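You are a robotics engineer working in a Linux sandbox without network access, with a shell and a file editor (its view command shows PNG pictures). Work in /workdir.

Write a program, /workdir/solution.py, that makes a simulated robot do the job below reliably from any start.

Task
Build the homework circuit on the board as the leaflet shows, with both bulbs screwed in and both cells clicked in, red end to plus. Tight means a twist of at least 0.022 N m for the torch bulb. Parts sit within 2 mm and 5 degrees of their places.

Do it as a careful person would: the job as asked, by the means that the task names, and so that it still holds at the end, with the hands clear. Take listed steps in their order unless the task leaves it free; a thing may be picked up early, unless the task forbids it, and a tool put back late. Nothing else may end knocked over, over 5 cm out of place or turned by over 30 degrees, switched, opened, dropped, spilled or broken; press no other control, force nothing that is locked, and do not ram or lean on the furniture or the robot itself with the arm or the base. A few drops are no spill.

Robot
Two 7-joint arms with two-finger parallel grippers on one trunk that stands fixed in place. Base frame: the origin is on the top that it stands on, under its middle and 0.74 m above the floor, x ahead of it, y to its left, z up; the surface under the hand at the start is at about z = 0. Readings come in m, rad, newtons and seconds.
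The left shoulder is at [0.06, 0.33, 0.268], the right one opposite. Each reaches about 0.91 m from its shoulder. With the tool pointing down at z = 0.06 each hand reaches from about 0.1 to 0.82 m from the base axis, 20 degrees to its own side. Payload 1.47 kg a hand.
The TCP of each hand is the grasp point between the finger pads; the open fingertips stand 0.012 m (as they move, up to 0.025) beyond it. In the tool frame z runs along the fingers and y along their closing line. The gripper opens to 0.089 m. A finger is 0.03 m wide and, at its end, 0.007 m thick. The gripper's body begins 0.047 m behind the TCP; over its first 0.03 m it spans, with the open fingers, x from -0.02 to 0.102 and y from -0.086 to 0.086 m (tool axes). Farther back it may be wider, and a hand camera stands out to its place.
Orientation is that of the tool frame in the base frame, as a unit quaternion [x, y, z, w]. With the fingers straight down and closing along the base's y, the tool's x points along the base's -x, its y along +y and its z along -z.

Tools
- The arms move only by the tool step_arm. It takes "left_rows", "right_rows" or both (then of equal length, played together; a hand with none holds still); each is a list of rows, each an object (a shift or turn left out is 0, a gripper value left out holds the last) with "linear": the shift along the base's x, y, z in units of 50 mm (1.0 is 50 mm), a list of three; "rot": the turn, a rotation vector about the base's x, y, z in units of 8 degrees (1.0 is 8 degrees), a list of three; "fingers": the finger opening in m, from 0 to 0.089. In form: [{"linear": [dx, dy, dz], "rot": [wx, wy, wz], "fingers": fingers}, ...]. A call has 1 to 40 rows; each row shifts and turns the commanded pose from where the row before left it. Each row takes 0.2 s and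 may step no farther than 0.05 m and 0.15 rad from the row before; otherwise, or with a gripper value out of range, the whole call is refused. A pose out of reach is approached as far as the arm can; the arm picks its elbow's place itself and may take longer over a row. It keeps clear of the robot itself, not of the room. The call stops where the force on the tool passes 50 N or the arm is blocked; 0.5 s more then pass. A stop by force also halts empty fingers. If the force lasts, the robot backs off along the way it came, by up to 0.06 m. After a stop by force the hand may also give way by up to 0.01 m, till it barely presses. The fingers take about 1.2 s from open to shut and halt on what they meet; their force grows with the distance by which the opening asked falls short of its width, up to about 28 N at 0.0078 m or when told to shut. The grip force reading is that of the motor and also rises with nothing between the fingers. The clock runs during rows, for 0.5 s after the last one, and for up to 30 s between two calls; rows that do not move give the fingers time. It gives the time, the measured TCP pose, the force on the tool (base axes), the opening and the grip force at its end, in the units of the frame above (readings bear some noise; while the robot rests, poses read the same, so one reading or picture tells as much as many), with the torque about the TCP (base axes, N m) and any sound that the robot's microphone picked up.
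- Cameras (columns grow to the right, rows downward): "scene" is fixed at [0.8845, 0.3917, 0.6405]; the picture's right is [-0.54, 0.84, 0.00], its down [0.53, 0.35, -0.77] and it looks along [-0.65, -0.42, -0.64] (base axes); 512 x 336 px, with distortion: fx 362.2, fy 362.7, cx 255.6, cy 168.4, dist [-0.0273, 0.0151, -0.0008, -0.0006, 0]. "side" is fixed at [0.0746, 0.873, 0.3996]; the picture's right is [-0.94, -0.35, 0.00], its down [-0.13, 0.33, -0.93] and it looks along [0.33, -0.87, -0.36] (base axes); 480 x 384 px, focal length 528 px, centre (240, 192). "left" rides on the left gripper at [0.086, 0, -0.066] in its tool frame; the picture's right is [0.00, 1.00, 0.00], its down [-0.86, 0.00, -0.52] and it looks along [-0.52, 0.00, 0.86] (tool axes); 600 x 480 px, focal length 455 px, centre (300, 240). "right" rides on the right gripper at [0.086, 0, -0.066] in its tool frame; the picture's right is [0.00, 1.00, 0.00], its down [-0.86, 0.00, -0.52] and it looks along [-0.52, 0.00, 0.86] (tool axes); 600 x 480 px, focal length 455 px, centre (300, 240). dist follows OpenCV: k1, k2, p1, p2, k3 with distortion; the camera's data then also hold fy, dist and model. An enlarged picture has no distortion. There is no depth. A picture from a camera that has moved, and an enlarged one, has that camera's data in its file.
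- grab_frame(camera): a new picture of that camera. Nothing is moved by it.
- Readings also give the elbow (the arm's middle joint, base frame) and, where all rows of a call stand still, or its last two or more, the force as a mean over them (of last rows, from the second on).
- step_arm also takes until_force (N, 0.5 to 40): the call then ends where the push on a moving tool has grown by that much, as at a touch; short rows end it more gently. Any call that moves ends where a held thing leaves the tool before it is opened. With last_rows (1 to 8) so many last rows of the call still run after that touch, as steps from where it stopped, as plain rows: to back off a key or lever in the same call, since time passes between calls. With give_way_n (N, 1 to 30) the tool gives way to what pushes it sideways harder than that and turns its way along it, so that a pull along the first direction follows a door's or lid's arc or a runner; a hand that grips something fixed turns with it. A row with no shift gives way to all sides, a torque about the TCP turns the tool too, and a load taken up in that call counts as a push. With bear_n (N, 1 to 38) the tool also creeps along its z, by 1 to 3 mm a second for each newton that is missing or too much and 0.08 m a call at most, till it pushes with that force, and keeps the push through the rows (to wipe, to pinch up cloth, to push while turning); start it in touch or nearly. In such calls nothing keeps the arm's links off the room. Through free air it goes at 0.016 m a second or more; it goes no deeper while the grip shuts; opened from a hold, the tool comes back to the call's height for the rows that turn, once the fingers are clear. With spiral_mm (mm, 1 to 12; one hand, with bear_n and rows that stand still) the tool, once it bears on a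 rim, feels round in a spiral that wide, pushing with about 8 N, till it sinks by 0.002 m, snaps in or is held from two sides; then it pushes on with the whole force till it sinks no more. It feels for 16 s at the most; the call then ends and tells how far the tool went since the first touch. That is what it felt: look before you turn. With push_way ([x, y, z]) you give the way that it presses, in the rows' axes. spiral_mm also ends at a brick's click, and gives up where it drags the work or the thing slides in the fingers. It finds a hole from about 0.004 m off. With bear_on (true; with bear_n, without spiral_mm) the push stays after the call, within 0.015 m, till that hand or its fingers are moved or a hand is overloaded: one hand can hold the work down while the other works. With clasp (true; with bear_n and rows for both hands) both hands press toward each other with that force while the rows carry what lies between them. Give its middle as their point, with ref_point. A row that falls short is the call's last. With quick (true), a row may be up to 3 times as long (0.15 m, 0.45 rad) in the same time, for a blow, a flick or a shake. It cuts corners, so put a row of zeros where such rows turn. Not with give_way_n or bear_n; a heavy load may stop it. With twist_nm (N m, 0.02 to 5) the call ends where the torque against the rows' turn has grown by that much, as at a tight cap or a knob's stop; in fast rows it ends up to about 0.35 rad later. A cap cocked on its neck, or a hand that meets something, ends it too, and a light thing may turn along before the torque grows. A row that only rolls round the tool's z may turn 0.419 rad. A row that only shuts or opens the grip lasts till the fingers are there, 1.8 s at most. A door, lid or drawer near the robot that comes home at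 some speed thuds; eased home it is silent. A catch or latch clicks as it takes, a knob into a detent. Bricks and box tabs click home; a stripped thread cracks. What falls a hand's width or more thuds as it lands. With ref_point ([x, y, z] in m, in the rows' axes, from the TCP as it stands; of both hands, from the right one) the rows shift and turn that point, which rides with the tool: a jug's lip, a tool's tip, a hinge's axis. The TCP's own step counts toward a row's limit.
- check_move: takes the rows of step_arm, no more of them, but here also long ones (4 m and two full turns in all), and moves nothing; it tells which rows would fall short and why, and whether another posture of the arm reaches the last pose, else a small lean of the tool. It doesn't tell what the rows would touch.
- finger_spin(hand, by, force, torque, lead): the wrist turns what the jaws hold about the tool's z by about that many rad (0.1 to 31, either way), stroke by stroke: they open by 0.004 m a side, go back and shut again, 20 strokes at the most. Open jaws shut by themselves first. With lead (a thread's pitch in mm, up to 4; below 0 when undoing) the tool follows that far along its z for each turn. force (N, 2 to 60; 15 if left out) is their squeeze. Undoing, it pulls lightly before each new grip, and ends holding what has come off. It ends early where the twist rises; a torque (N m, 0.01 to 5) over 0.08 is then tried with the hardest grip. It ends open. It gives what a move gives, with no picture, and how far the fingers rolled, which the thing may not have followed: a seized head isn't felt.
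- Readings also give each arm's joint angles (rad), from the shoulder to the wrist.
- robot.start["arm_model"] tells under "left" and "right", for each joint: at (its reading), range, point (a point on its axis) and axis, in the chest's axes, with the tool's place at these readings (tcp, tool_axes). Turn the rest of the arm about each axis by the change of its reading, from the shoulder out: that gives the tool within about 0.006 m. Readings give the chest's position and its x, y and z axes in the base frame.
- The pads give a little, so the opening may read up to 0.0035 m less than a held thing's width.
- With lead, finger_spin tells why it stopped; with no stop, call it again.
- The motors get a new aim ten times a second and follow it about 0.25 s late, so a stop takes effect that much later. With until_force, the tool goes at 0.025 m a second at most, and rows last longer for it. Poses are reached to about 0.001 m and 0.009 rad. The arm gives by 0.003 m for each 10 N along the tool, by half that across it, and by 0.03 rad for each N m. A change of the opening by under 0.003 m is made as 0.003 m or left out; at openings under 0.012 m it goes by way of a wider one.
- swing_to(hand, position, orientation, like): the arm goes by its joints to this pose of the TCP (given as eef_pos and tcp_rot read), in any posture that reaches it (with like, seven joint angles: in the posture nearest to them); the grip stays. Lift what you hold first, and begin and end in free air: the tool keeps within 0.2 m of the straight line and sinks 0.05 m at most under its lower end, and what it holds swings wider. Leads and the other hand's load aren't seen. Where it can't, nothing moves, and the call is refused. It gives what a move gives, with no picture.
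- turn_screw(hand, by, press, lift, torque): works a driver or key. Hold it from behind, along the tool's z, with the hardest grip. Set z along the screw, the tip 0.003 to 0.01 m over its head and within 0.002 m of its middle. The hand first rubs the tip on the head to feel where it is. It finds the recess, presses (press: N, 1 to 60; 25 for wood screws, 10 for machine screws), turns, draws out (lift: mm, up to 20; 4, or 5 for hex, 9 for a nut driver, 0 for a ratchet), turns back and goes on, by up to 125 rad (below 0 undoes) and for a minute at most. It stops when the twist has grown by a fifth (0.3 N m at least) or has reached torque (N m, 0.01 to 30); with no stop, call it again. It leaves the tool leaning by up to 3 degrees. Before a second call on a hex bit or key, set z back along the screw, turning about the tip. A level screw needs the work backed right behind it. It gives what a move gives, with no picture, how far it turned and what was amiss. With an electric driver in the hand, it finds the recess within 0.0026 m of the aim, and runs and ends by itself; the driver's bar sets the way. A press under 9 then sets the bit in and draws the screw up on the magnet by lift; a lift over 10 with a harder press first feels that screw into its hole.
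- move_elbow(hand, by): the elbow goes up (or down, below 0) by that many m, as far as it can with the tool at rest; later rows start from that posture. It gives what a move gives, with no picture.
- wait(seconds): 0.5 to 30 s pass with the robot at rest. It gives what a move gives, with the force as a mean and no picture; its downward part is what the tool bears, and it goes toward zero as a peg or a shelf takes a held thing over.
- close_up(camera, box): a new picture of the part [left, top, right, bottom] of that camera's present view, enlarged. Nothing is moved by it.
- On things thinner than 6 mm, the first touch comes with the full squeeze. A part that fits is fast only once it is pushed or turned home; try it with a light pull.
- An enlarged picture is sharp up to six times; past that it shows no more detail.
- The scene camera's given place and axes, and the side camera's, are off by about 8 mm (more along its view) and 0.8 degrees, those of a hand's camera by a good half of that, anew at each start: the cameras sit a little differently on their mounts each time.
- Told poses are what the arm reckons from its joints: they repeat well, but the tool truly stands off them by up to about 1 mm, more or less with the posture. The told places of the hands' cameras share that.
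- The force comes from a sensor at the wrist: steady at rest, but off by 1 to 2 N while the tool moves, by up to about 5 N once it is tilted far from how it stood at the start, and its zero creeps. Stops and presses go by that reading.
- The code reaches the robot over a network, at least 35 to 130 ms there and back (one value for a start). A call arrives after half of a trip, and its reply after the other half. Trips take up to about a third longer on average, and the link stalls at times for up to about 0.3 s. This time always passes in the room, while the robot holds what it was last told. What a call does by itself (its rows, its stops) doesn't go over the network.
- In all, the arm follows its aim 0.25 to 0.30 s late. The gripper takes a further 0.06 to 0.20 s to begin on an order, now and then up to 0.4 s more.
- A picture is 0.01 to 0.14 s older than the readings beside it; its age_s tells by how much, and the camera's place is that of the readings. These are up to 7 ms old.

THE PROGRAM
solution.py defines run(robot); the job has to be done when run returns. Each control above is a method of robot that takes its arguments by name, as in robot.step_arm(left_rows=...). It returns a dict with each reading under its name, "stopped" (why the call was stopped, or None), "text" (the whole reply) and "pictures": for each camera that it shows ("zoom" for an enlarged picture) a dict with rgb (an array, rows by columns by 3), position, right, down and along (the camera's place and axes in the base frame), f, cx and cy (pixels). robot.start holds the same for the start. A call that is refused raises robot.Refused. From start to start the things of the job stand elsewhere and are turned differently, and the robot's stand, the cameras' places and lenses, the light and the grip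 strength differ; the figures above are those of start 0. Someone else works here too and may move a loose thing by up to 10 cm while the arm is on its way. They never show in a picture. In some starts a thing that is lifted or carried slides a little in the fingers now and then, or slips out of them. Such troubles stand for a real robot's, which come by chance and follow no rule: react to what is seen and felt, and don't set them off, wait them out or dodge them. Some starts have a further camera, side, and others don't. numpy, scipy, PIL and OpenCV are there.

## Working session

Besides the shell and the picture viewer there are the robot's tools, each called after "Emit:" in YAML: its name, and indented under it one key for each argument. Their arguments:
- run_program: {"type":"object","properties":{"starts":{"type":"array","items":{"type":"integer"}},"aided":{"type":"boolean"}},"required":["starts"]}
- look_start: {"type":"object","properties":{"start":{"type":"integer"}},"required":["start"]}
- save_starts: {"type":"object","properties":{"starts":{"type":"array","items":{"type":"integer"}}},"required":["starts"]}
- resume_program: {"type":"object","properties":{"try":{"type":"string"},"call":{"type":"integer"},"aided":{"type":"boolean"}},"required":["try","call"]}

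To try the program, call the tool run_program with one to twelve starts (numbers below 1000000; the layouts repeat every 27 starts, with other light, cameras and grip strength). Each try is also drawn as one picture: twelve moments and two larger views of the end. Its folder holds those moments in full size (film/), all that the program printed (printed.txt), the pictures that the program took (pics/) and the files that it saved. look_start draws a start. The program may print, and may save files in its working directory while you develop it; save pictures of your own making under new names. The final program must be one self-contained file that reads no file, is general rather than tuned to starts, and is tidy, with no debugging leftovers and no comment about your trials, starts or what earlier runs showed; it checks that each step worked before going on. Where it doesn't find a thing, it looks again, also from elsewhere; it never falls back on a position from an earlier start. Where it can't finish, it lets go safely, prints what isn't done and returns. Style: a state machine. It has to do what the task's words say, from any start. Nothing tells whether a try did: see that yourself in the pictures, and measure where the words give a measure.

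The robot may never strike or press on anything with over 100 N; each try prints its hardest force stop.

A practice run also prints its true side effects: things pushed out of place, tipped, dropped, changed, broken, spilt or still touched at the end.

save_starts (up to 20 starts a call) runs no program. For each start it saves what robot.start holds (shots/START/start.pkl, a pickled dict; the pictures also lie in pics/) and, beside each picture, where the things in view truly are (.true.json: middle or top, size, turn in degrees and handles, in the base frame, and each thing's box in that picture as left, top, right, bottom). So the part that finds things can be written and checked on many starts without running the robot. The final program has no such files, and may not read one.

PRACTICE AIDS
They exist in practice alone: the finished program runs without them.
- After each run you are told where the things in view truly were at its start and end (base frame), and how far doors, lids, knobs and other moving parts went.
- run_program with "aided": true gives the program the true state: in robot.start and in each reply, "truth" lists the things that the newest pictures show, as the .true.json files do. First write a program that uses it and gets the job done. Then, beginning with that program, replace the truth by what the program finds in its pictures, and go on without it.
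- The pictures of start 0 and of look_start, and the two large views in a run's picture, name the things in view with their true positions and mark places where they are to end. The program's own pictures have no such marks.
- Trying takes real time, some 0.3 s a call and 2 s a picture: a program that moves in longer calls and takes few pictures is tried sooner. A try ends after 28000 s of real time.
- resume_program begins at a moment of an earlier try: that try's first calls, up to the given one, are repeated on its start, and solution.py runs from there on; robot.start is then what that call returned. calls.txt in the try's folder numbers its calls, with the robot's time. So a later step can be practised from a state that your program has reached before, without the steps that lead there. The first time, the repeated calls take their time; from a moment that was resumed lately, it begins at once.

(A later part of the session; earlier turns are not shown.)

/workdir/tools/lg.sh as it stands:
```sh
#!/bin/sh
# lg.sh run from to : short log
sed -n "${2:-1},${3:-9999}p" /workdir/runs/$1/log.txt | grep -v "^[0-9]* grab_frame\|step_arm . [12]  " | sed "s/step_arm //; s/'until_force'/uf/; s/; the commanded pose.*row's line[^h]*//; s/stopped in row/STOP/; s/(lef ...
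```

```bash
cd /workdir && cat src/k_job.py
```

```text
# ---------------------------------------------------------------------------------------------------------------------
# The job
# ---------------------------------------------------------------------------------------------------------------------

START_HEIGHT = 0.36
ABOVE_SEAT = 0.015
LOWEST_ENTRY = {"cell": -0.002, "bulb": 0.001}
TOUCH = 4.0
SHOVE_FORCE = 8.0
HARD_PICK = 9.0
CELL_PUSHES = (20.0, 40.0)
BULB_TWIST = 0.06
BULB_PITCH_MM = 1.8
MOST_SETBACKS = 28
NUMERICAL_ERRORS = (ValueError, cv2.error)


class Job:
    """A state machine: each state is a method that returns the next state, or raises Trouble to get to recover."""

    def __init__(self, robot):
        self.room = Room()
        self.arms = [Arm(robot, hand, self.room) for hand in ("left", "right")]
        self.scout = Scout(robot, self.room)
        self.planner = Planner(self.room)
        self.slots = circuit()
        self.slot = self.move = self.hold = self.seat = self.last_seen = None
        self.surveyed = False
        self.setbacks = self.misses = self.inspections = 0

    def run(self):
        state = self.get_bearings
        while state:
            try:
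                state = state()
            except (Trouble, *NUMERICAL_ERRORS) as trouble:
                print(f"{state.__name__}: {trouble}")
                self.setbacks += 1
                state = self.recover if self.setbacks < 2 * MOST_SETBACKS else None
        for slot in self.slots:
            if not slot.done:
                print(f"not done: {slot}")

    @property
    def arm(self):
        return self.room.busy

    def loose(self):
        placed = [slot.part for slot in self.slots]
        return [part for part in self.room.parts if part not in placed]

    def clearing(self, part):
        """A move that takes a part out of the way, or None."""
        slot = next(slot for slot in self.slots if slot.kind == part.kind and not slot.part)
        return self.planner.relocation(part, slot)[0]

    def or_shove(self, move, parts):
        """The move, or a shove of one of the parts if there is no move or only a hard one."""
        if move and move.pick.cost < HARD_PICK:
            return move
        return next(filter(None, (find_shove(self.planner, part) for part in parts)), move)

    def next_move(self):
        """A move that takes up what has fallen onto the board, or else one toward filling the slot, or None."""
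        strays = [part for part in self.loose() if self.room.on_board(part)]
        for part in strays:
            move = self.planner.plan([part], self.slot) if part.kind == self.slot.kind else self.clearing(part)
            move = self.or_shove(move, [part])
            if move:
                return move
        parts = [part for part in self.loose() if part.kind == self.slot.kind and part not in strays]
        return self.or_shove(self.planner.plan(parts, self.slot), parts)

    def lose(self, part):
        """Forgets where a part is, and begins the search for it there."""
        if part in self.room.parts:
            self.room.parts.remove(part)
        if self.slot.part is part:
            self.slot.part = None
        self.last_seen = part.pose[:3, 3] * (1, 1, 0)
        self.setbacks += 1
        return self.search

    def holds(self):
        return self.arm.gap > self.move.grip.least_width(self.move.part) - 0.004

    def let_go(self, pose):
        arm, part = self.arm, self.move.part
        arm.set_fingers(self.move.grip.opening(part))
        part.pose, self.hold, arm.load = pose, None, NO_LOAD
        self.room.parts.append(part)
        arm.back_off(self.move.place.way)

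    def above_seat(self):
        return (self.arm.tool @ self.hold)[2, 3] - self.seat[2, 3]

    def sits(self, slot, views, above=0.0):
        """Whether the views show a part in the slot, no higher than this above its final pose."""
        height = self.scout.height_in(slot, views)
        return height is not None and height < above + 0.0025

    def hover_over(self, place, gap, yaws):
        """Takes the fingers straight above a place on the slot's part, and gives the tool pose at that place."""
        found = self.planner.from_above(place, gap, yaws, self.slot.part)
        if found is None:
            raise Trouble(f"no hand gets to {self.slot} from above")
        arm, stance = found
        arm.set_fingers(gap)
        with self.planner.attempt(stance.tool):
            arm.travel(stance.hover)
        return stance.tool

    # States: finding out what is where

    def get_bearings(self):
        for arm in self.arms:
            aside = 0.08 * np.sign(arm.chain.shoulder[1]) * (self.setbacks > 0)
            if not arm.line(shift(y=aside, z=max(START_HEIGHT - arm.tool[2, 3], 0)) @ arm.aim, stride=0.03):
                raise Trouble(f"the {arm.hand} arm did not rise")
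            arm.rest = arm.posture
        board = self.scout.rough_board()
        if board is None:
            raise Trouble("no camera shows the board")
        self.room.expect(board)
        for arm in self.arms:
            arm.find_rest()
        return self.survey

    def survey(self):
        views = self.scout.calibrate_from_afar() + self.scout.sweep(0)
        self.room.carve(views)
        self.scout.calibrate_closely()
        self.scout.complete(views, 1, tumbled=False)
        self.room.expect(self.room.board)
        self.room.carve(views)
        self.surveyed, self.setbacks = True, 0
        return self.choose

    def search(self):
        slot, views = self.slot, self.scout.circle(self.last_seen)
        if slot.part is None and slot.kind in self.scout.missing() and self.sits(slot, views, slot.entry):
            slot.part = Part(slot.kind, shift(z=slot.entry) @ self.room.board @ slot.pose)
            self.room.parts.append(slot.part)
        if not self.scout.complete(views, 0, tumbled=True):
            print(f"not found: {', '.join(self.scout.missing())}")
            self.setbacks += 4
        return self.choose

    def choose(self):
        waiting = [slot for slot in self.slots if not slot.done]
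        if self.setbacks >= MOST_SETBACKS:
            print("giving up after too many setbacks in a row")
            return self.finish
        if not waiting:
            return self.inspect
        for self.slot in (slot for slot in waiting if slot.step == waiting[0].step):
            if self.slot.part:
                return self.fasten()
            self.move = self.next_move()
            if self.move:
                return self.shove if isinstance(self.move, Shove) else self.approach
        return self.make_room

    def make_room(self):
        """Takes a neighbour away from a part that no hand gets at, or else looks at that place afresh."""
        print(f"there is no way yet to fill {self.slot}")
        self.setbacks += 1
        wanted = [part for part in self.loose() if part.kind == self.slot.kind]
        for part, other in itertools.product(wanted, self.loose()):
            if other is not part and np.linalg.norm((other.pose - part.pose)[:3, 3]) < 0.07:
                self.move = self.clearing(other)
                if self.move:
                    return self.approach
        if wanted:
            self.room.carve(self.scout.circle(wanted[0].pose[:3, 3], 0.06))
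            return self.choose if self.setbacks % 3 else self.lose(wanted[0])
        self.last_seen = self.room.board[:3, 3]
        return self.search

    # States: moving a part

    def shove(self):
        arm, start, presses = self.move.arm, self.move.start, self.move.presses
        arm.set_fingers(0.0)
        self.planner.failures.append(start.tool)
        arm.travel(start.hover)
        if arm.lower(shift(z=0.004) @ start.tool, TOUCH):
            if not arm.lower(shift(z=-0.004 * presses) @ start.tool, TOUCH, stride=0.001) and presses:
                arm.lift(-0.001)
            arm.lower(shift(*self.move.stroke) @ arm.aim, SHOVE_FORCE, stride=0.002)
        arm.back_off(start.way)
        return self.lose(self.move.part)

    def approach(self):
        arm, part, grip = self.move.arm, self.move.part, self.move.grip
        arm.set_fingers(grip.opening(part))
        with self.planner.attempt(self.move.pick.tool):
            arm.travel(self.move.pick.hover)
        spread = level_spread(part.pose) if part.lies_flat() else level_spread(part.pose, 0.004, 0.0005, 0.005)
        found_again = self.last_seen is not None and np.linalg.norm(part.pose[:2, 3] - self.last_seen[:2]) < 0.004
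        pose = self.scout.part_in(arm.look(), part, part.pose, spread, 0.3 if found_again else 0.55)
        if pose is None:
            print(f"the {part.kind} is not where it was")
            self.planner.failures.append(self.move.pick.tool)
            return self.lose(part)
        part.pose = pose
        if self.planner.stance(arm, grip.tool(part), grip.opening(part), (part,), may_slant=True) is None:
            raise Trouble(f"there is no room for the fingers at the {part.kind}")
        return self.grasp

    def grasp(self):
        arm, part, grip = self.arm, self.move.part, self.move.grip
        tool, way = grip.tool(part), self.move.pick.way
        down = arm.line(shift(*way) @ tool, stride=0.005) and arm.lower(tool, TOUCH)
        if not down and close_to(arm.tool, tool, 0.0015, 3 * DEG):
            down = arm.lift(0.0003)
        if down:
            arm.set_fingers(grip.least_width(part) - (0.006 if part.kind == "bulb" else 0.012))
        if not (down and self.holds() and arm.gap < grip.width(part) + 0.001):
            print(f"the fingers did not get hold of the {part.kind}")
            self.planner.failures.append(tool)
            arm.set_fingers(grip.opening(part))
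            arm.back_off(way)
            return self.lose(part)
        self.hold = inverse(tool) @ part.pose
        self.hold[[0, 2], 3] = (inverse(arm.look().tool) @ part.pose)[[0, 2], 3]
        self.room.parts.remove(part)
        arm.load, self.misses = covering_balls(part.kind, self.hold), 0
        if not (arm.back_off(way) and self.holds()):
            raise Trouble(f"the {part.kind} did not come up with the hand: {arm.reply['stopped']}")
        return self.carry

    def carry(self):
        self.arm.travel(self.move.place.hover)
        if not self.holds():
            raise Trouble(f"the {self.move.part.kind} has left the fingers")
        return self.align if self.move.slot else self.lay_down

    def lay_down(self):
        arm, part = self.arm, self.move.part
        tool = self.move.goal @ inverse(self.hold)
        if arm.lower(shift(z=0.01) @ tool, TOUCH):
            arm.lower(shift(z=-0.004) @ tool, TOUCH, stride=0.001)
        if not self.holds() or arm.tool[2, 3] > tool[2, 3] + 0.012:
            raise Trouble(f"the {part.kind} did not get down to the table")
        self.let_go(self.move.goal)
        if self.move.grip.askew or not part.lies_flat():
            return self.lose(part)
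        self.setbacks += 1
        return self.choose

    def align(self):
        arm, kind, gripped = self.arm, self.move.part.kind, self.hold
        on_board = inverse(self.room.board) @ self.move.goal
        for height in (ABOVE_SEAT + 0.005, ABOVE_SEAT):
            view = arm.look()
            self.hold = hold_in(view, kind, gripped)
            fit = self.scout.board_in(view, [Part(kind, view.tool @ self.hold)])
            self.seat = (fit.pose if fit else self.room.board) @ on_board
            goal = shift(z=height + self.slot.entry) @ self.seat @ inverse(self.hold)
            if not arm.lower(goal if height > ABOVE_SEAT else goal @ inverse(view.tool) @ arm.aim, TOUCH):
                raise Trouble(f"the {kind} did not get above its place: {arm.reply['stopped']}")
        return self.insert

    def insert(self):
        arm, part, slot = self.arm, self.move.part, self.slot
        arm.lower(shift(z=-ABOVE_SEAT - 0.003) @ arm.aim, TOUCH, stride=0.001)
        if self.holds() and self.above_seat() > slot.entry + 0.002:
            arm.step([{}] * 3, bear_n=6, spiral_mm=4 + self.misses, push_way=[0, 0, -1])
            arm.aim = arm.tool
            if self.above_seat() < LOWEST_ENTRY.get(part.kind, -np.inf):
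                raise Trouble(f"the {part.kind} went down beside its place")
        if not self.holds() or self.above_seat() > max(slot.entry + 0.0025, PIN_SIZE[1] / 2):
            raise Trouble(f"the {part.kind} did not go into its place")
        slot.part = part
        self.let_go(shift(z=slot.entry) @ self.move.goal)
        return self.fasten()

    # States: making a part fast and checking it

    def fasten(self):
        return {"cell": self.press, "bulb": self.screw}.get(self.slot.kind, self.check)

    def press(self):
        cell, seat = self.slot.part, self.room.board @ self.slot.pose
        tool = self.hover_over(seat[:3, 3] + (0, 0, CELL_RADIUS), 0.0, heading(seat) + np.array([0, np.pi]))
        arm = self.arm
        if arm.lower(shift(z=self.slot.entry + 0.005) @ tool, TOUCH):
            for push in CELL_PUSHES:
                arm.lower(shift(z=-0.016) @ tool, push, stride=0.001)
                if "snap" in arm.reply["text"]:
                    break
        height = (arm.tool - tool)[2, 3]
        arm.lift(HOVER - height)
        arm.set_fingers(0.03)
        if not -0.005 < height < self.slot.entry / 2:
            print("the cell did not click in")
            return self.lose(cell)
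        cell.pose = seat
        return self.check

    def screw(self):
        bulb, seat = self.slot.part, self.room.board @ self.slot.pose
        tool = self.hover_over(bulb.pose[:3, 3] - (0, 0, 0.004), 2 * (GLASS_RADIUS + FINGER_ROOM),
                               np.arange(0, 360, 20) * DEG)
        arm = self.arm
        if not arm.lower(tool, TOUCH):
            print("the fingers did not get round the bulb")
            arm.rise()
            return self.lose(bulb)
        stopped = None
        for _ in range(2):
            stopped = stopped or arm.call("finger_spin", hand=arm.hand, by=16, force=20, torque=BULB_TWIST,
                                          lead=BULB_PITCH_MM)
        arm.aim = arm.tool
        arm.lift(HOVER)
        if "twist" not in (stopped or ""):
            print(f"the bulb did not get tight: {stopped}")
            return self.lose(bulb)
        bulb.pose = seat
        return self.check

    def check(self):
        slot = self.slot
        if self.sits(slot, [self.arm.look()]) or self.sits(slot, self.scout.circle(slot.part.pose[:3, 3])):
            slot.done, self.setbacks = True, 0
            return self.choose
        print(f"{slot} does not sit right")
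        return self.lose(slot.part)

    def inspect(self):
        """Looks the whole circuit over, and takes up again what is no longer in its place."""
        self.inspections += 1
        views = self.scout.circle(self.room.board[:3, 3])
        for slot in self.slots:
            slot.done = self.sits(slot, views)
        return self.finish if self.inspections > 2 or all(slot.done for slot in self.slots) else self.choose

    # States: mishaps and the end

    def recover(self):
        if not self.surveyed:
            self.room.busy = None
            return self.get_bearings if self.setbacks < 4 else None
        if self.hold is None:
            if self.arm:
                self.arm.rise()
            return self.choose
        arm, part = self.arm, self.move.part
        if not self.holds():
            print(f"the {part.kind} has slipped out of the fingers")
            part.pose, self.hold, arm.load = arm.tool @ self.hold, None, NO_LOAD
            arm.rise()
            return self.lose(part)
        arm.lift(0.03 * (arm.tool[2, 3] < AMONG_PARTS))
        self.misses += 1
        return self.carry if self.misses < 2 else self.put_aside if self.misses < 6 else self.let_down

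    def put_aside(self):
        """Takes a held part to a free spot, or else back to where it came from, to be gripped anew."""
        move = self.move
        self.planner.failures += [move.pick.tool, move.place.tool]
        back = Move(move.arm, move.part, move.grip, move.pick, move.part.pose, move.pick)
        picks = [(move.arm, move.grip, move.pick)]
        self.move = self.planner.by_way_of_table(move.part, self.slot, picks, move.part.laying())[0] or back
        return self.carry

    def let_down(self):
        """Sets a held part down below the hand, when it can be taken nowhere else."""
        self.arm.lower(shift(z=-self.arm.tool[2, 3]) @ self.arm.aim, TOUCH, stride=0.01)
        self.let_go(self.arm.tool @ self.hold)
        return self.lose(self.move.part)

    def finish(self):
        for arm in self.arms:
            arm.park()


def run(robot):
    Job(robot).run()
```

```bash
cd /workdir && W=190 tools/lg.sh 043_start422031 625 770 | cut -c1-200 | head -150; ls runs/043_start422031 runs/043_start422031/film
```

```text
   part link hits 85/89 sure 1.00 moved [-0.3 -0.6 -0.1] [0.  0.  0.1] err [ 0.7  0.8 -0.1] yaw -60.1/120.0
== grasp t=1137
743 l 15 {uf: 4.0} [0.1698, 0.5288, 0.032] F [-0.4, -0.3, -0.4] gap 0.0269 0.1 
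748 l 7  [0.1693, 0.5289, 0.0871] F [-0.6, 0.2, -0.7] gap 0.018 27.7 
FALL link [0.35  0.321 0.074]
>> carry: forced fall
== recover t=1158
>> the link has slipped out of the fingers
== search t=1158
   board share 0.91 n 112 moved [ 0.2 -0.8 -0.3] [-0.08 -0.03 -0.  ]
   board share 0.95 n 101 moved [ 0.1 -1.1 -0.5] [-0.08 -0.04 -0.02]
   board share 0.92 n 101 moved [ 0.4 -0.6 -0.2] [-0.03 -0.01 -0.04]
   height link None
== choose t=1192
== shove t=1365 link left PUSH [0.34  0.335 0.026] [ 0.012 -0.046  0.   ] tool [0.341 0.371 0.042] [ 0.2   0.05 -0.98]
784 l 14 {uf: 4.0} [0.3419, 0.3707, 0.046] F [-0.4, 0.6, -0.8] gap 0.0 22.1 
785 l 6 {uf: 4.0} [0.342, 0.3706, 0.0456] F [-0.4, 0.6, 0.0] gap 0.0 23.2 STOP 5 forcehe tool got
786 l 26 {uf: 8.0} [0.3448, 0.3612, 0.0457] F [0.0, 0.3, -0.5] gap 0.0 22.5 STOP 8 forcehe tool got
787 l 7  [0.3434, 0.3607, 0.1008] F [-0.3, 0.2, -1.0] gap 0.0 22.6 
== search t=1398
   board share 0.94 n 127 moved [ 0.2 -0.6 -0.3] [-0.1  -0.06 -0.01]
   board share 0.88 n 128 moved [ 0.2 -0.5 -0.2] [-0.09 -0.06  0.05]
   board share 0.92 n 122 moved [ 0.1 -0.5  0.1] [-0.1  -0.04 -0.01]
   height link None
== choose t=1431
== shove t=1606 link left PUSH [0.344 0.328 0.02 ] [0.008 0.014 0.   ] tool [0.339 0.291 0.042] [ 0.18 -0.1  -0.98]
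817 l 14 {uf: 4.0} [0.3387, 0.2912, 0.0467] F [-0.8, 0.4, -0.8] gap 0.0 22.5 
818 l 6 {uf: 4.0} [0.3391, 0.291, 0.0422] F [-0.4, 0.2, -0.4] gap 0.0 22.2 
819 l 10 {uf: 8.0} [0.3451, 0.2973, 0.0432] F [0.3, -4.0, -0.8] gap 0.0 22.7 STOP 8 forcehe tool got
820 l 7  [0.3429, 0.2983, 0.0981] F [-0.3, 0.4, -0.8] gap 0.0 23.3 
== search t=1640
   board share 0.95 n 108 moved [ 0.1 -0.5 -0.3] [-0.07 -0.04  0.03]
   board share 0.94 n 113 moved [ 0.1 -0.4  0.1] [-0.07 -0.09  0.03]
   board share 0.90 n 106 moved [-0.  -0.7 -0.1] [-0.04 -0.03 -0.05]
   height link None
== choose t=1672
== shove t=1851 link left PUSH [0.334 0.332 0.02 ] [0.017 0.01  0.   ] tool [0.316 0.305 0.052] [ 0.1  -0.18 -0.98]
850 l 14 {uf: 4.0} [0.3161, 0.3053, 0.0554] F [-0.5, 0.4, -0.8] gap 0.0 21.6 
851 l 6 {uf: 4.0} [0.3161, 0.3055, 0.052] F [-0.5, 0.3, -0.8] gap 0.0 21.4 
852 l 12 {uf: 8.0} [0.3193, 0.3076, 0.0524] F [-0.6, 0.0, -1.1] gap 0.0 21.5 STOP 5 forcehe tool got
853 l 7  [0.3193, 0.3072, 0.1071] F [-0.9, 0.3, -0.8] gap 0.0 20.9 
== search t=1888
   board share 0.90 n 116 moved [ 0.  -0.4 -0.3] [-0.1  -0.04  0.02]
   board share 0.95 n 114 moved [ 0.2 -0.7 -0.2] [-0.03 -0.05 -0.06]
   board share 0.95 n 131 moved [ 0.2 -0.8 -0.6] [-0.1  -0.07  0.02]
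   height link None
== choose t=1923
== shove t=2053 link left PUSH [0.334 0.332 0.02 ] [0.017 0.01  0.   ] tool [0.316 0.306 0.051] [ 0.1  -0.18 -0.98]
884 l 14 {uf: 4.0} [0.3163, 0.3055, 0.0554] F [-0.8, 0.5, -0.4] gap 0.0 17.8 
885 l 6 {uf: 4.0} [0.3162, 0.3059, 0.0513] F [-0.4, 0.4, -0.4] gap 0.0 17.2 
886 l 11 {uf: 8.0} [0.3195, 0.3076, 0.0524] F [-0.8, 0.5, 1.1] gap 0.0 18.1 STOP 4 forcehe tool got
887 l 7  [0.3189, 0.3074, 0.1062] F [-0.8, 0.3, -0.7] gap 0.0 17.9 
== search t=2089
   board share 0.93 n 133 moved [ 0.1 -0.6 -0.1] [-0.1  -0.07 -0.03]
   board share 0.91 n 102 moved [-0.1 -0.8 -0.5] [-0.06 -0.05 -0.02]
   board share 0.88 n 106 moved [ 0.  -0.2 -0.2] [-0.01 -0.02  0.  ]
   height link None
== choose t=2124
== shove t=2290 link right PUSH [0.334 0.332 0.02 ] [0.017 0.01  0.   ] tool [0.315 0.307 0.053] [-0.29  0.51 -0.81]
921 r 14 {uf: 4.0} [0.3143, 0.3072, 0.0575] F [-0.7, 0.1, -0.5] gap 0.0 21.2 
922 r 6 {uf: 4.0} [0.3145, 0.3073, 0.0531] F [-0.9, 0.2, -0.5] gap 0.0 20.3 
923 r 11 {uf: 8.0} [0.3261, 0.3194, 0.0543] F [-0.9, 0.7, 0.1] gap 0.0 20.0 STOP 11 forcehe tool got
924 r 7  [0.3257, 0.3194, 0.1098] F [-1.2, 0.3, -0.5] gap 0.0 20.3 
== search t=2332
   board share 0.97 n 126 moved [ 0.3 -0.6 -0.2] [-0.1  -0.06 -0.01]
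   board share 0.91 n 128 moved [ 0.2 -0.4 -0.3] [-0.05 -0.08  0.04]
   board share 0.90 n 119 moved [ 0.1 -0.8 -0.5] [-0.14 -0.04 -0.  ]
   height link None
== choose t=2370
== make_room t=2489
>> there is no way yet to fill the link at (0.035, -0.105) on the board
== choose t=2526
== make_room t=2658
>> there is no way yet to fill the link at (0.035, -0.105) on the board
runs/043_start422031:
calls.txt
film
film.png
log.txt
pics
printed.txt
rec
solution.py

runs/043_start422031/film:
00_0s.png
01_45s.png
02_111s.png
03_181s.png
04_358s.png
05_552s.png
06_757s.png
07_942s.png
08_1289s.png
09_1632s.png
10_2182s.png
11_2405s.png
```

```bash
cd /workdir && cat src/i_shove.py; cat src/i_plan.py
```

```text
# ---------------------------------------------------------------------------------------------------------------------
# Shoving a part that the fingers cannot get round
# ---------------------------------------------------------------------------------------------------------------------

ALL_ROUND = np.arange(0, 360, 15) * DEG
STROKES = np.arange(0, 0.065, 0.004)
LONGEST_DRAG = 0.02
PUSH_LEANS = (0, 12, -12, 24, -24, 30, -30, 36, -36)
PUSH_ASIDES = (0, 0.004, -0.004, 0.007, -0.007, 0.01, -0.01)

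# Rings (radius, height) round a part that its gripping needs free: for the fingers and for the hand's body.
HAND_RINGS = ((0.012, 0), (0.018, 0), (0.024, 0), (0.06, 0.09))


@dataclass
class Shove:
    """A level stroke of the shut fingertips that pushes a part from behind, or presses on its top and drags it."""
    arm: Arm
    part: Part
    start: Stance
    stroke: np.ndarray
    presses: bool


def free_strokes(room, part, longest):
    """The level ways along which a part can slide to where it is less hemmed in, the best first."""
    def clearance(centres, radii):
        wood = room.wood_distance(centres) + (centres[..., 2] > WOODWORK_TOP)
        return np.minimum(room.clearance(centres, radii, (part,)), wood - radii)

    lengths, balls = STROKES[STROKES <= longest], covering_balls(part.kind, part.pose)
    ways = np.array([[beside(np.zeros(3), bearing, length, 0) for length in lengths] for bearing in ALL_ROUND])
    left = clearance(balls[:, :3] + ways[:, :, None], balls[:, 3])
    passes = np.logical_and.accumulate((left > np.minimum(left[:, :1], 0) - 0.002).all(-1), axis=1)
    foot = np.append(part.pose[:2, 3], part.body()[:, 2].min() + 0.006)
    rings = np.array([beside(foot, bearing, *ring) for bearing in ALL_ROUND for ring in HAND_RINGS])
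    hemmed = np.interp(clearance(rings + ways[:, :, None], 0.0), (0, 0.004), (1, 0)).mean(-1)
    gains = (hemmed[:, :1] - hemmed - 0.5 * lengths) * passes
    best = sorted(zip(gains, ways), key=lambda item: -item[0].max())
    return [way[gain.argmax()] for gain, way in best if gain.max() > max(0.02, 0.4 * gains.max())]


def pushing_tools(part, way):
    """Poses of the shut hand behind a part, for pushing it along a level direction."""
    body, side = part.body(), np.cross(way, (0, 0, 1))
    behind = part.pose[:3, 3] + way * (((body - part.pose[:3, 3]) @ way).min() - 0.009)
    heights = body[:, 2].min() + 0.003, body[:, 2].max() - 0.004
    for height, lean, aside, flip in itertools.product(heights, PUSH_LEANS, PUSH_ASIDES, (0, np.pi)):
        place = np.append((behind + aside * side)[:2], height)
        yield fingertips_at(place, 0.0, np.arctan2(side[1], side[0]) + flip, lean * DEG)


def dragging_tools(part, way):
    """Poses of the shut hand on a part's top; first those that leave a round part room to roll under it."""
    body = part.body()
    top = body[body[:, 2] > body[:, 2].max() - 0.0005].mean(0)
    tools = [fingertips_at(top, 0.0, yaw) @ shift(x, y)
             for yaw in ALL_ROUND for x in (0, 0.005, -0.005, 0.009, -0.009) for y in (0, 0.003, -0.003)]
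    return sorted(tools, key=lambda tool: np.linalg.norm((tool[:3, 3] - top + 0.003 * way)[:2]))


def find_shove(planner, part):
    """A shove that gives the fingers more room at a part, or None. A switch is not dragged, for its button."""
    def is_clear(tool):
        tips = finger_ends(tool, 0.0)
        return (planner.room.wood_distance(tips[tips[:, 2] < 0.022]) > 0.004).all() and (
            planner.hand_cost(tool, 0.0, (part,)) is not None)

    for presses in (False, True)[:1 if part.kind == "switch" else 2]:
        for stroke in free_strokes(planner.room, part, LONGEST_DRAG if presses else STROKES[-1]):
            tools = (dragging_tools if presses else pushing_tools)(part, unit(stroke))
            for tool in tools:
                path = [shift(*share * stroke) @ tool for share in np.linspace(0, 1, 7)]
                if planner.failed(tool) or not all(map(is_clear, path)):
                    continue
                shoves = [Shove(arm, part, start, stroke, presses) for arm in planner.room.arms
                          for start in [planner.stance(arm, tool, 0.0, (part,), may_slant=True)] if start]
                if shoves:
                    return min(shoves, key=lambda shove: shove.start.cost)
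    return None


# ---------------------------------------------------------------------------------------------------------------------
# Choosing how to move a part
# ---------------------------------------------------------------------------------------------------------------------

HOVER = 0.055
FINGER_ROOM = 0.0045
TIGHT_FINGER_ROOM = 0.0028
EASY = 4.0
TIGHT = 0.0008
SQUARE_YAWS = (0, 90, 180, 270)
TOPPLE = 25 * DEG
STEEPEST = 67 * DEG


@dataclass(frozen=True)
class Grip:
    """A way to take a lying part: the hand's yaw against it and its lean, in degrees, and how far it is off the middle.

    At a yaw of 0 or 180 the pads meet the part's sides, at 90 or 270 its ends; other yaws serve in narrow places.
    A shallow grip keeps the fingertips above the rack's pegs or the board's pins.
    """
    yaw: int
    lean: int = 0
    offset: float = 0.0
    shallow: bool = False
    room: float = FINGER_ROOM

    @property
    def askew(self):
        return self.yaw % 90 != 0

    def footprint(self, part):
        return part.bed @ turn(z=self.yaw * DEG)

    def span(self, part):
        """From where to where the part reaches along the fingers' closing line."""
        across = apply(inverse(self.footprint(part)), part.body())[:, 1]
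        return np.array([across.min(), across.max()])

    def width(self, part):
        return np.ptp(self.span(part))

    def least_width(self, part):
        """The part's width once it has settled between the pads."""
        return (Grip(0) if self.askew else self).width(part)

    def opening(self, part):
        return self.width(part) + 2 * self.room

    def tool(self, part):
        """The tool pose that puts the pads on the part, with the fingertips just clear of what it lies on."""
        lean = self.lean * DEG
        depth = 0.0062 if self.lean else 0.0042
        if self.shallow:
            depth = 0.0006 if part.kind in ROUND else -0.0035
        pad_x = -0.0107 * np.clip(self.lean / 35, -1, 1)
        pad_z = fingertip(self.width(part)) - (depth - (0.0155 - abs(pad_x)) * abs(np.sin(lean))) / np.cos(lean)
        return (self.footprint(part) @ shift(self.offset, self.span(part).mean()) @ turn(y=lean) @ TOOL_DOWN
                @ shift(-pad_x, 0, -pad_z))

    def suits(self, part):
        """Whether the pads reach far enough over the part to hold it, and keep off a switch's button."""
        if part.kind == "switch" and abs(self.footprint(part)[:3, 1] @ part.pose[:3, 2]) > 0.1:
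            return False
        if self.shallow:
            return part.kind != "bulb" or self.yaw % 180 == 0
        if self.yaw % 180 == 0 and part.kind != "bulb" and not part.tipped:
            return True
        x, _, z = (inverse(self.tool(part)) @ part.pose)[:3, 3]
        return min(0.0155 - abs(x), fingertip(self.width(part)) - z) > (0.002 if part.kind in ROUND else -0.003)

    def cost(self):
        return 0.5 * (self.yaw % 180 != 0) + self.shallow + 60 * abs(self.offset) + 0.025 * abs(self.lean)

    def fits_slot(self, part):
        """Whether a part taken this way can go straight to its place."""
        if self.yaw % 180 or self.shallow or part.tipped or abs(self.offset) > 0.008:
            return False
        return {"bulb": self.lean >= 50, "cell": self.lean == 0}.get(part.kind, True)


def combine(yaws, leans, offsets=(0.0,), **options):
    return [Grip(*choice, **options) for choice in itertools.product(yaws, leans, offsets)]


def tight_grips(part, yaws):
    """Grips for narrow places."""
    leans, offsets = (0, 12, -12, 24, -24, 36, -36, 50, -50), (0.0, 0.004, -0.004, 0.007, -0.007, 0.011, -0.011)
    found = combine(yaws, leans, offsets, room=TIGHT_FINGER_ROOM)
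    found += combine([yaw for yaw in yaws if yaw % 90 == 0], (0,), offsets, room=TIGHT_FINGER_ROOM, shallow=True)
    if part.kind != "bulb" and not part.tipped:
        found += combine((0, 180), leans, (0.015, -0.015, 0.02, -0.02), room=TIGHT_FINGER_ROOM)
    return [grip for grip in found if grip.suits(part)]


def square_grips(part):
    sides, ends, leans = (0, 180), (90, 270), (0, 15, -15, 30, -30)
    if part.kind == "bulb":
        found = combine(sides, leans) + combine(sides, (0,), (0.009, -0.009)) + combine((180,), (55, 50, 60))
    else:
        found = combine(sides, leans, (0.0, 0.006, -0.006, 0.014, -0.014))
    found += combine(ends, leans) + combine(ends, (0,), (0.006, -0.006, 0.011, -0.011))
    if part.raised:
        found += combine(sides, (0,), (0.0, 0.007, -0.007), shallow=True)
    return sorted(found, key=Grip.cost)


def righting_ways(part):
    """The poses on the table from which a tipped part topples the right way up, or from its top onto a side."""
    for lying in LYINGS[part.kind][3:5] if part.lying[2, 2] < -0.5 else LYINGS[part.kind][:1]:
        roll = rotation_vector(lying @ inverse(part.lying))
        yield resting(part.kind, turn(*(roll - TOPPLE * unit(roll))) @ part.lying)


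def can_lay(grip, part, pose):
    """Whether the hand keeps above the table when it brings a part into this pose."""
    tool, balls = pose @ inverse(part.pose) @ grip.tool(part), hand_balls(grip.opening(part))
    return -tool[2, 2] > np.cos(STEEPEST) and (apply(tool, balls[:, :3])[:, 2] - balls[:, 3]).min() > 2 * TIGHT


def fingertips_at(place, gap, yaw, lean=0.0):
    """The tool pose that has the fingers' ends at a place, or their lower edge if they lean."""
    return shift(*place) @ turn(z=yaw) @ turn(y=lean) @ TOOL_DOWN @ shift(0.0155 * np.sign(lean), 0, -fingertip(gap))


@dataclass
class Stance:
    """A clear tool pose, the straight way up from it, and the posture at the top of that way."""
    tool: np.ndarray
    way: np.ndarray
    hover: np.ndarray
    cost: float


@dataclass
class Move:
    """A part's way to its slot, or to a free spot on the table if there is no slot."""
    arm: Arm
    part: Part
    grip: Grip
    pick: Stance
    goal: np.ndarray
    place: Stance
    slot: Slot = None

    @property
    def cost(self):
        return self.pick.cost + self.place.cost + min(self.grip.cost(), 1.0)


def pick_total(pick):
    _, grip, stance = pick
    return stance.cost + grip.cost()


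class Planner:
    def __init__(self, room):
        self.room = room
        self.failures = []

    @contextmanager
    def attempt(self, tool):
        """Counts a tool pose as failed, so that other ones are preferred, unless the block runs to its end."""
        self.failures.append(tool)
        yield
        self.failures.pop()

    def failed(self, tool):
        """What earlier failures at or near a tool pose count against it."""
        return sum(3 * close_to(tool, failure, 0.005, 12 * DEG) + close_to(tool, failure, 0.025, 25 * DEG)
                   for failure in self.failures)

    def hand_cost(self, tool, gap, ignore):
        """What it costs to have the hand at a pose: nothing in the open, and None where it would touch."""
        balls = hand_balls(gap)
        centres, radii = apply(tool, balls[:, :3]), balls[:, 3]
        room = np.minimum(self.room.clearance(centres, radii, ignore), self.room.fixed_clearance(centres, radii))
        body = radii > 0.015
        if min(room.min(), self.room.guard_clearance(tool, gap)) < TIGHT or room[body].min() < 0.004:
            return None
        return 100 * max(0.025 - room[body].min(), 0) + 400 * max(0.003 - room.min(), 0) + self.failed(tool)

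    def pick_cost(self, part, grip):
        """What a grip risks beyond the hand's cost, above all by fingertips that may come down on low woodwork."""
        tips = finger_ends(grip.tool(part), grip.opening(part))
        near = np.interp(self.room.wood_distance(tips), (0.002, 0.014), (1, 0)) * (tips[:, 2] < 0.022)
        return 2 * grip.askew + (0 if grip.shallow and part.raised else 3 * near.max() + 10 * near.mean())

    def stance(self, arm, tool, gap, ignore, may_slant=False):
        cost = self.hand_cost(tool, gap, ignore)
        found = cost is not None and arm.best_posture(tool, gap, TIGHT, ignore)
        if not found:
            return None
        for slant in (0, 1) if may_slant else (0,):
            way = HOVER * np.append(-slant * tool[:2, 2], 1)
            postures = arm.chain.along(found[0], [shift(*share * way) @ tool for share in (0.25, 0.5, 0.75, 1)])
            room = arm.clearance(postures, gap, ignore)
            if len(postures) == 5 and room.min() >= TIGHT:
                awkward = arm.chain.strain(postures).max() + np.linalg.norm(postures[-1] - postures[0])
                return Stance(tool, way, postures[-1], cost + awkward + 0.3 * slant + 120 * max(0.015 - room[-1], 0))
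        return None

    def picks(self, part, grips):
        for grip, arm in itertools.product(grips, self.room.arms):
            stance = self.stance(arm, grip.tool(part), grip.opening(part), (part,), may_slant=True)
            if stance:
                stance.cost += self.pick_cost(part, grip)
                yield arm, grip, stance

    def seats(self, slot):
        """The poses in which a part fills a slot."""
        seat = self.room.board @ slot.pose
        if slot.kind == "bulb":
            return [seat @ turn(x=roll) for roll in np.arange(0, 360, 20) * DEG]
        return [seat] if slot.kind == "cell" else [seat, seat @ turn(z=np.pi)]

    def placing(self, arm, part, hold, gap, slot):
        """The best (seat, stance) for putting a held part into a slot, or None."""
        stances = [(seat, self.stance(arm, shift(z=slot.entry) @ seat @ inverse(hold), gap, (part,)))
                   for seat in self.seats(slot)]
        return min((item for item in stances if item[1]), key=lambda item: item[1].cost, default=None)

    def direct(self, part, slot, placings=None):
        """The best move that takes a part straight to its slot, or None."""
        best, placings = None, {} if placings is None else placings
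        for arm, grip, pick in self.picks(part, [grip for grip in square_grips(part) if grip.fits_slot(part)]):
            if best and best.cost < min(grip.cost(), 1.0) + 0.7:
                break
            if (arm, grip) not in placings:
                hold = inverse(pick.tool) @ part.pose
                placings[arm, grip] = self.placing(arm, part, hold, grip.opening(part), slot)
            if placings[arm, grip]:
                move = Move(arm, part, grip, pick, *placings[arm, grip], slot)
                best = move if best is None or move.cost < best.cost else best
        return best

    def free_spots(self, part):
        """Roomy places on the table, those on the part's way to the board first."""
        middle = self.room.board[:3, 3]
        spots = np.array([(x, middle[1] + y, 0.015)
                          for x in np.arange(0.1, 0.5, 0.02) for y in np.arange(-0.44, 0.45, 0.02)])
        ring = [beside(spots, bearing, 0.03, 0) for bearing in np.arange(0, 360, 30) * DEG]
        room = self.room.clearance(np.stack([spots, *ring], 1), 0.0, (part,)).min(1)
        body = self.room.fixed_clearance(spots + (0, 0, 0.077), 0.0)
        spots = spots[(room > 0.012) & (body > 0.08) & (self.room.wood_distance(spots) > 0.04)]
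        costs = np.linalg.norm(spots - middle, axis=1) + 0.4 * np.linalg.norm(spots - part.pose[:3, 3], axis=1)
        chosen = []
        for spot in spots[costs.argsort()]:
            if all(np.linalg.norm(spot - other) > 0.05 for other in chosen):
                chosen.append(spot)
        return chosen[:16]

    def onward_cost(self, part, slot, placings):
        """What it will cost to take a part from a free spot: to its slot, or to be righted."""
        if part.tipped:
            grips = [grip for grip in combine(SQUARE_YAWS, (0, -24), (-0.007,))
                     if any(can_lay(grip, part, way) for way in righting_ways(part))]
            return min(map(pick_total, self.picks(part, grips)), default=np.inf)
        move = self.direct(part, slot, placings)
        return move.cost if move else np.inf

    def by_way_of_table(self, part, slot, picks, way):
        """The best move that lays a part this way on a free spot, and what it costs with the move after it."""
        best, placings = (None, np.inf), {}
        for spot in self.free_spots(part) if picks else ():
            for yaw in np.arange(0, 360, 30) * DEG:
                laid = Part(part.kind, shift(*spot[:2]) @ turn(z=yaw) @ way)
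                moves = [Move(arm, part, grip, pick, laid.pose, place) for arm, grip, pick in picks
                         for place in [self.stance(arm, laid.pose @ inverse(part.pose) @ pick.tool,
                                                   grip.opening(part), (part,))] if place]
                move = min(moves, key=lambda move: move.cost, default=None)
                if move and move.cost < best[1]:
                    cost = move.cost + self.onward_cost(Part(part.kind, laid.flattened()), slot, placings)
                    best = (move, cost) if cost < best[1] else best
            if best[0] and best[1] < best[0].pick.cost + EASY * (1 + part.tipped):
                break
        return best

    def easiest_picks(self, part, grips):
        """Each arm's best picks with these grips, no two of them turned alike."""
        costs = [self.hand_cost(grip.tool(part), grip.opening(part), (part,)) for grip in grips]
        rated = sorted(((cost + self.pick_cost(part, grip) + grip.cost(), grip)
                        for cost, grip in zip(costs, grips) if cost is not None), key=lambda item: item[0])
        best = {}
        for pick in sorted(itertools.islice(self.picks(part, [grip for _, grip in rated]), 40), key=pick_total):
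            arm, grip, _ = pick
            best.setdefault((arm, grip.yaw, grip.lean), pick)
        return [pick for arm in self.room.arms for pick in [pick for pick in best.values() if pick[0] is arm][:3]]

    def righting(self, part, slot):
        """The best (move, cost) that rolls a tipped part toward the right way up."""
        grips = tight_grips(part, SQUARE_YAWS)
        return min((self.by_way_of_table(
            part, slot, self.easiest_picks(part, [grip for grip in grips if can_lay(grip, part, way)]), way)
            for way in righting_ways(part)), key=lambda item: item[1])

    def relocation(self, part, slot):
        """The best (move, cost) by way of the table. A tipped part is rolled on the way, if there is room for it."""
        if part.tipped:
            rolled = self.righting(part, slot)
            if rolled[0]:
                return rolled
        grips = [] if part.tipped else [grip for grip in square_grips(part) if abs(grip.lean) <= 30]
        picks = self.easiest_picks(part, grips)
        if min(map(pick_total, picks), default=np.inf) > EASY:
            picks += self.easiest_picks(part, tight_grips(part, range(0, 360, 15)))
        return self.by_way_of_table(part, slot, picks, part.laying())

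    def from_above(self, place, gap, yaws, part):
        """The best (arm, stance) that has the fingertips at a place on a part, pointing down, or None."""
        tools = [fingertips_at(place, gap, yaw) for yaw in yaws]
        found = [(arm, self.stance(arm, tool, gap, (part,))) for arm in self.room.arms for tool in tools]
        return min((item for item in found if item[1]), default=None,
                   key=lambda item: item[1].cost + 0.5 * item[0].effort(item[1].hover))

    def plan(self, parts, slot):
        """The next move toward filling a slot with one of these parts, or None."""
        moves = [move for move in (self.direct(part, slot) for part in parts) if move]
        best = min(moves, key=lambda move: move.cost, default=None)
        if best and best.cost < EASY:
            return best
        for part in parts:
            detour, cost = self.relocation(part, slot)
            if detour and (best is None or cost + 1.0 < best.cost):
                return detour
        return best
```

```bash
cd /workdir && sed -n 1,200p tools/dev.py; grep -n "FALL\|shove" runs/043_start422031/log.txt | head; ls runs/043_start422031/rec | wc -l; ls runs/043_start422031/rec | sed -n 100,140p
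```

```text
import glob, pickle, time, json, os, sys
_src=''.join(open(f).read() for f in sorted(glob.glob('/workdir/src/[a-y]_*.py')))
open('/tmp/_built.py','w').write(_src)
exec(compile(_src,'/tmp/_built.py','exec'))
np.set_printoptions(precision=3,suppress=True,linewidth=200)
def start_of(st): return pickle.load(open(f'/workdir/shots/{st}/start.pkl','rb'))
def sheet(ims,cols,path='/workdir/viz/a.png',scale=1):
    h=max(i.shape[0] for i in ims); w=max(i.shape[1] for i in ims); rows=-(-len(ims)//cols)
    out=np.zeros((rows*h,cols*w,3),np.uint8)
    for k,i in enumerate(ims):
        if i.ndim==2: i=np.dstack([i]*3)
        out[k//cols*h:k//cols*h+i.shape[0],k%cols*w:k%cols*w+i.shape[1]]=np.clip(i,0,255)
    if scale!=1: out=cv2.resize(out,None,fx=scale,fy=scale,interpolation=cv2.INTER_AREA if scale<1 else cv2.INTER_NEAREST)
    cv2.imwrite(path,out[:,:,::-1])
SURV=[f for f in sorted(glob.glob('/workdir/runs/01[2-9]_*/survey.pkl'))]
def load_survey(f,cal=True):
    d=pickle.load(open(f,'rb')); cams={'left':Camera(),'right':Camera()}
    d['views']=[View(r['pic'],cams[r['hand']],r['gap']) for r in d['rec']]; d['cams']=cams; d['name']=f.split('/')[-2]
    tr={}
    for r in d['rec']:
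        t=r['truth']
        for x in (t if isinstance(t,list) else t['things'] if t else []): tr[x['name'],tuple(x['centre'])]=x
    d['truth']=list(tr.values())
    if cal:
        c=f.replace('survey.pkl','cal.pkl')
        if os.path.exists(c) and cal!='redo':
            d['board'],o=pickle.load(open(c,'rb'))
            for h in cams: cams[h].offset,cams[h].gains=o[h]
        else:
            o=calibrate(d['views'],d['B']); d['board']=o[0] if isinstance(o,tuple) else o; d['found']=o
            pickle.dump((d['board'],{h:(cams[h].offset,cams[h].gains) for h in cams}),open(c,'wb'))
    return d
KIND={'blue link':'link','red switch block':'switch','green resistor block':'resistor','yellow bulb holder':'holder','red-tipped cell':'cell','torch bulb':'bulb'}
def truth_pose(t):
    k=KIND[t['name']]; c=np.array(t['centre'],float)
    if k in('cell','bulb'): return shift(*c)@turn(z=t['yaw']*DEG)
    return shift(c[0],c[1],c[2]-t['size'][2]/2+0.008)@turn(z=t['yaw']*DEG)
def draw_fit(fit,i=0,size=360,pad=0.25,pts=None):
    e=fit.edges[i]; v=e.view; p=v.project(apply(fit.pose,e.points if pts is None else pts))
    if not len(p): p=v.project(fit.pose[None,:3,3])+[[-30,-30],[30,30]]
    c=(p.min(0)+p.max(0))/2; r=np.ptp(p,axis=0).max()*(0.5+pad)+3; k=size/(2*r)
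    im=cv2.warpAffine(v.rgb,np.array([[k,0,-(c[0]-r)*k],[0,k,-(c[1]-r)*k]]),(size,size),flags=cv2.INTER_CUBIC)
    im=(255*(im/255)**0.7).astype(np.uint8)
    p=v.project(apply(fit.pose,e.points)); m=e.misses(fit.pose)
    for a,n,mm in zip(p,e.normals,m):
        A=((a-c+r)*k*16).astype(int); Bq=((a-n*mm-c+r)*k*16).astype(int)
        cv2.line(im,tuple(A),tuple(Bq),(255,0,255),1,cv2.LINE_AA,4); cv2.circle(im,tuple(A),16,(0,255,0) if abs(mm)<1.3 else (255,255,255),-1,cv2.LINE_AA,4)
    cv2.putText(im,'%.2f'%fit.share,(2,14),0,0.5,(255,255,0),1)
    return im
class FakeRobot:
    class Refused(Exception): pass
    def __init__(s,start): s.start=start
def draw_room(room,k=2):
    h=room.heights; im=cv2.applyColorMap(np.clip(h/0.3*235+20,0,255).astype(np.uint8),cv2.COLORMAP_TURBO)[:,:,::-1]*(h>0)[...,None]
    im[(room.to_wood==0)&(h==0)]=(110,90,70); im=cv2.resize(im,None,fx=k,fy=k,interpolation=cv2.INTER_NEAREST)
    px=lambda P:(((P[:,:2]-room.origin)/CELL_SIZE+.5)*k)[:,::-1].round().astype(np.int32)
    for b in room.board_boxes()+[b for p in room.parts for b in p.boxes()[:2]]: cv2.polylines(im,[cv2.convexHull(px(b.corners()))],True,(255,255,255),1)
    for c,r,t in room.columns(): cv2.circle(im,tuple(px(c[None])[0]),int(r/CELL_SIZE*k),(255,255,255),1)
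    return np.ascontiguousarray(im[::-1,::-1])
def room_of(f):
    d=load_survey(f); room=Room(); rb=FakeRobot(d['start']); arms=[Arm(rb,h,room) for h in ('left','right')]
    room.expect(d['board']); room.parts=[Part(*a) for a in pickle.load(open(f.replace('survey.pkl','parts.pkl'),'rb'))][:13]
    room.carve(d['views']); return d,room
def rec(run,n):
    d=pickle.load(open(f'/workdir/runs/{run}/rec/{n:04d}.pkl','rb')); h=d['cam']
    d['view']=View(d['pic'],Camera(*d['cams'][h]),d['gaps'][h]) if h in d['cams'] else View(d['pic'],Camera()); return d
def recs(run,*states):
    out=[]
    for f in sorted(glob.glob(f'/workdir/runs/{run}/rec/0*.pkl')):
        d=rec(run,int(f[-8:-4]))
        if not states or d['state'] in states: out.append(d)
    return out
def crop(view,centre,r,size=400,gamma=0.7):
    c=view.project(np.asarray(centre)); k=size/(2*r)
    im=cv2.warpAffine(view.rgb,np.array([[k,0,-(c[0]-r)*k],[0,k,-(c[1]-r)*k]]),(size,size),flags=cv2.INTER_CUBIC)
    return (255*(im/255)**gamma).astype(np.uint8),(lambda P:(view.project(P)-c+r)*k)
def room_at(run,n=None):
    r=pickle.load(open(f'/workdir/runs/{run}/rec/room.pkl','rb')); st=pickle.load(open(f'/workdir/runs/{run}/rec/start.pkl','rb'))
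    room=Room(); rb=FakeRobot(st); arms=[Arm(rb,h,room) for h in ('left','right')]
    room.expect(r['board']); room.origin=r['origin']; room.places=room.origin+np.moveaxis(np.mgrid[:275,:400],0,-1)*CELL_SIZE; room.heights=r['heights']; room.to_wood=r['to_wood']; room.measure()
    if 'votes' in r:
        import zlib; room.free,room.blocked,room.lighter=pickle.loads(zlib.decompress(r['votes']))
    room.parts=[Part(*p) for p in (r['parts'] if n is None else rec(run,n)['parts'])]
    for a,q in zip(arms,r['rests']): a.rest=q; a.reply=dict(a.reply); a.reply[a.hand+'_joint angles']=q
    return room

def surveys(extra=()):
    """(name, views, truth) for all surveys at hand"""
    for f in SURV:
        if '013' in f:
            d=load_survey(f); yield d['name'],d['views'],d['truth']
    for run in extra:
        R=[r for r in recs(run,'survey')]; cams=recs(run,'approach')[0]['cams']; cams={h:Camera(*c) for h,c in cams.items()}
        V=[View(r['pic'],cams[r['cam']],r['gaps'][r['cam']]) for r in R]; tr={}
        for r in R:
            for x in r['truth'] or []: tr[x['name'],tuple(x['centre'])]=x
        yield run,[v for v in V if v.eye[2]>0.3],list(tr.values())
def falls():
    for f in sorted(glob.glob('/workdir/runs/026_*/rec/falls.pkl')):
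        run=f.split('/')[-3]; ns=[int(x[-8:-4]) for x in sorted(glob.glob(f'/workdir/runs/{run}/rec/0*.pkl'))]
        for k,d in enumerate(pickle.load(open(f,'rb'))):
            n0,n1,n2=d['n']; d['run']=run; d['name']='%s.%d'%(run[9:],k)
            d['wide']=[rec(run,n) for n in ns if n0<n<=n1]; d['close']=[rec(run,n) for n in ns if n1<n<=n2]
            yield d
def resurvey(run,*more):
    A=recs(run,'approach')[0]; cams={h:Camera(*c) for h,c in A['cams'].items()}
    V=[View(r['pic'],cams[r['cam']],r['gaps'][r['cam']]) for r in recs(run,'survey')]; V=[v for v in V if v.eye[2]>.3]
    room=room_at(run); room.parts=[Part(*p) for p in A['parts']]; room.expect(room.board); room.carve(V)
    if more: room.carve([r['view'] for r in recs(run,*more)])
    return room
59:FALL switch [0.361 0.271 0.073]
201:FALL holder [0.246 0.421 0.075]
361:FALL link [0.297 0.535 0.074]
430:FALL link [0.208 0.519 0.068]
635:FALL link [0.35  0.321 0.074]
657:== shove t=1365 link left PUSH [0.34  0.335 0.026] [ 0.012 -0.046  0.   ] tool [0.341 0.371 0.042] [ 0.2   0.05 -0.98]
678:== shove t=1606 link left PUSH [0.344 0.328 0.02 ] [0.008 0.014 0.   ] tool [0.339 0.291 0.042] [ 0.18 -0.1  -0.98]
699:== shove t=1851 link left PUSH [0.334 0.332 0.02 ] [0.017 0.01  0.   ] tool [0.316 0.305 0.052] [ 0.1  -0.18 -0.98]
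720:== shove t=2053 link left PUSH [0.334 0.332 0.02 ] [0.017 0.01  0.   ] tool [0.316 0.306 0.051] [ 0.1  -0.18 -0.98]
741:== shove t=2290 link right PUSH [0.334 0.332 0.02 ] [0.017 0.01  0.   ] tool [0.315 0.307 0.053] [-0.29  0.51 -0.81]
249
0540.pkl
0546.pkl
0552.pkl
0556.pkl
0559.pkl
0566.pkl
0572.pkl
0578.pkl
0594.pkl
0598.pkl
0602.pkl
0606.pkl
0610.pkl
0614.pkl
0619.pkl
0625.pkl
0630.pkl
0633.pkl
0640.pkl
0647.pkl
0653.pkl
0668.pkl
0672.pkl
0676.pkl
0680.pkl
0683.pkl
0687.pkl
0692.pkl
0698.pkl
0716.pkl
0720.pkl
0723.pkl
0727.pkl
0731.pkl
0735.pkl
0741.pkl
0747.pkl
0761.pkl
0764.pkl
0768.pkl
0772.pkl
```

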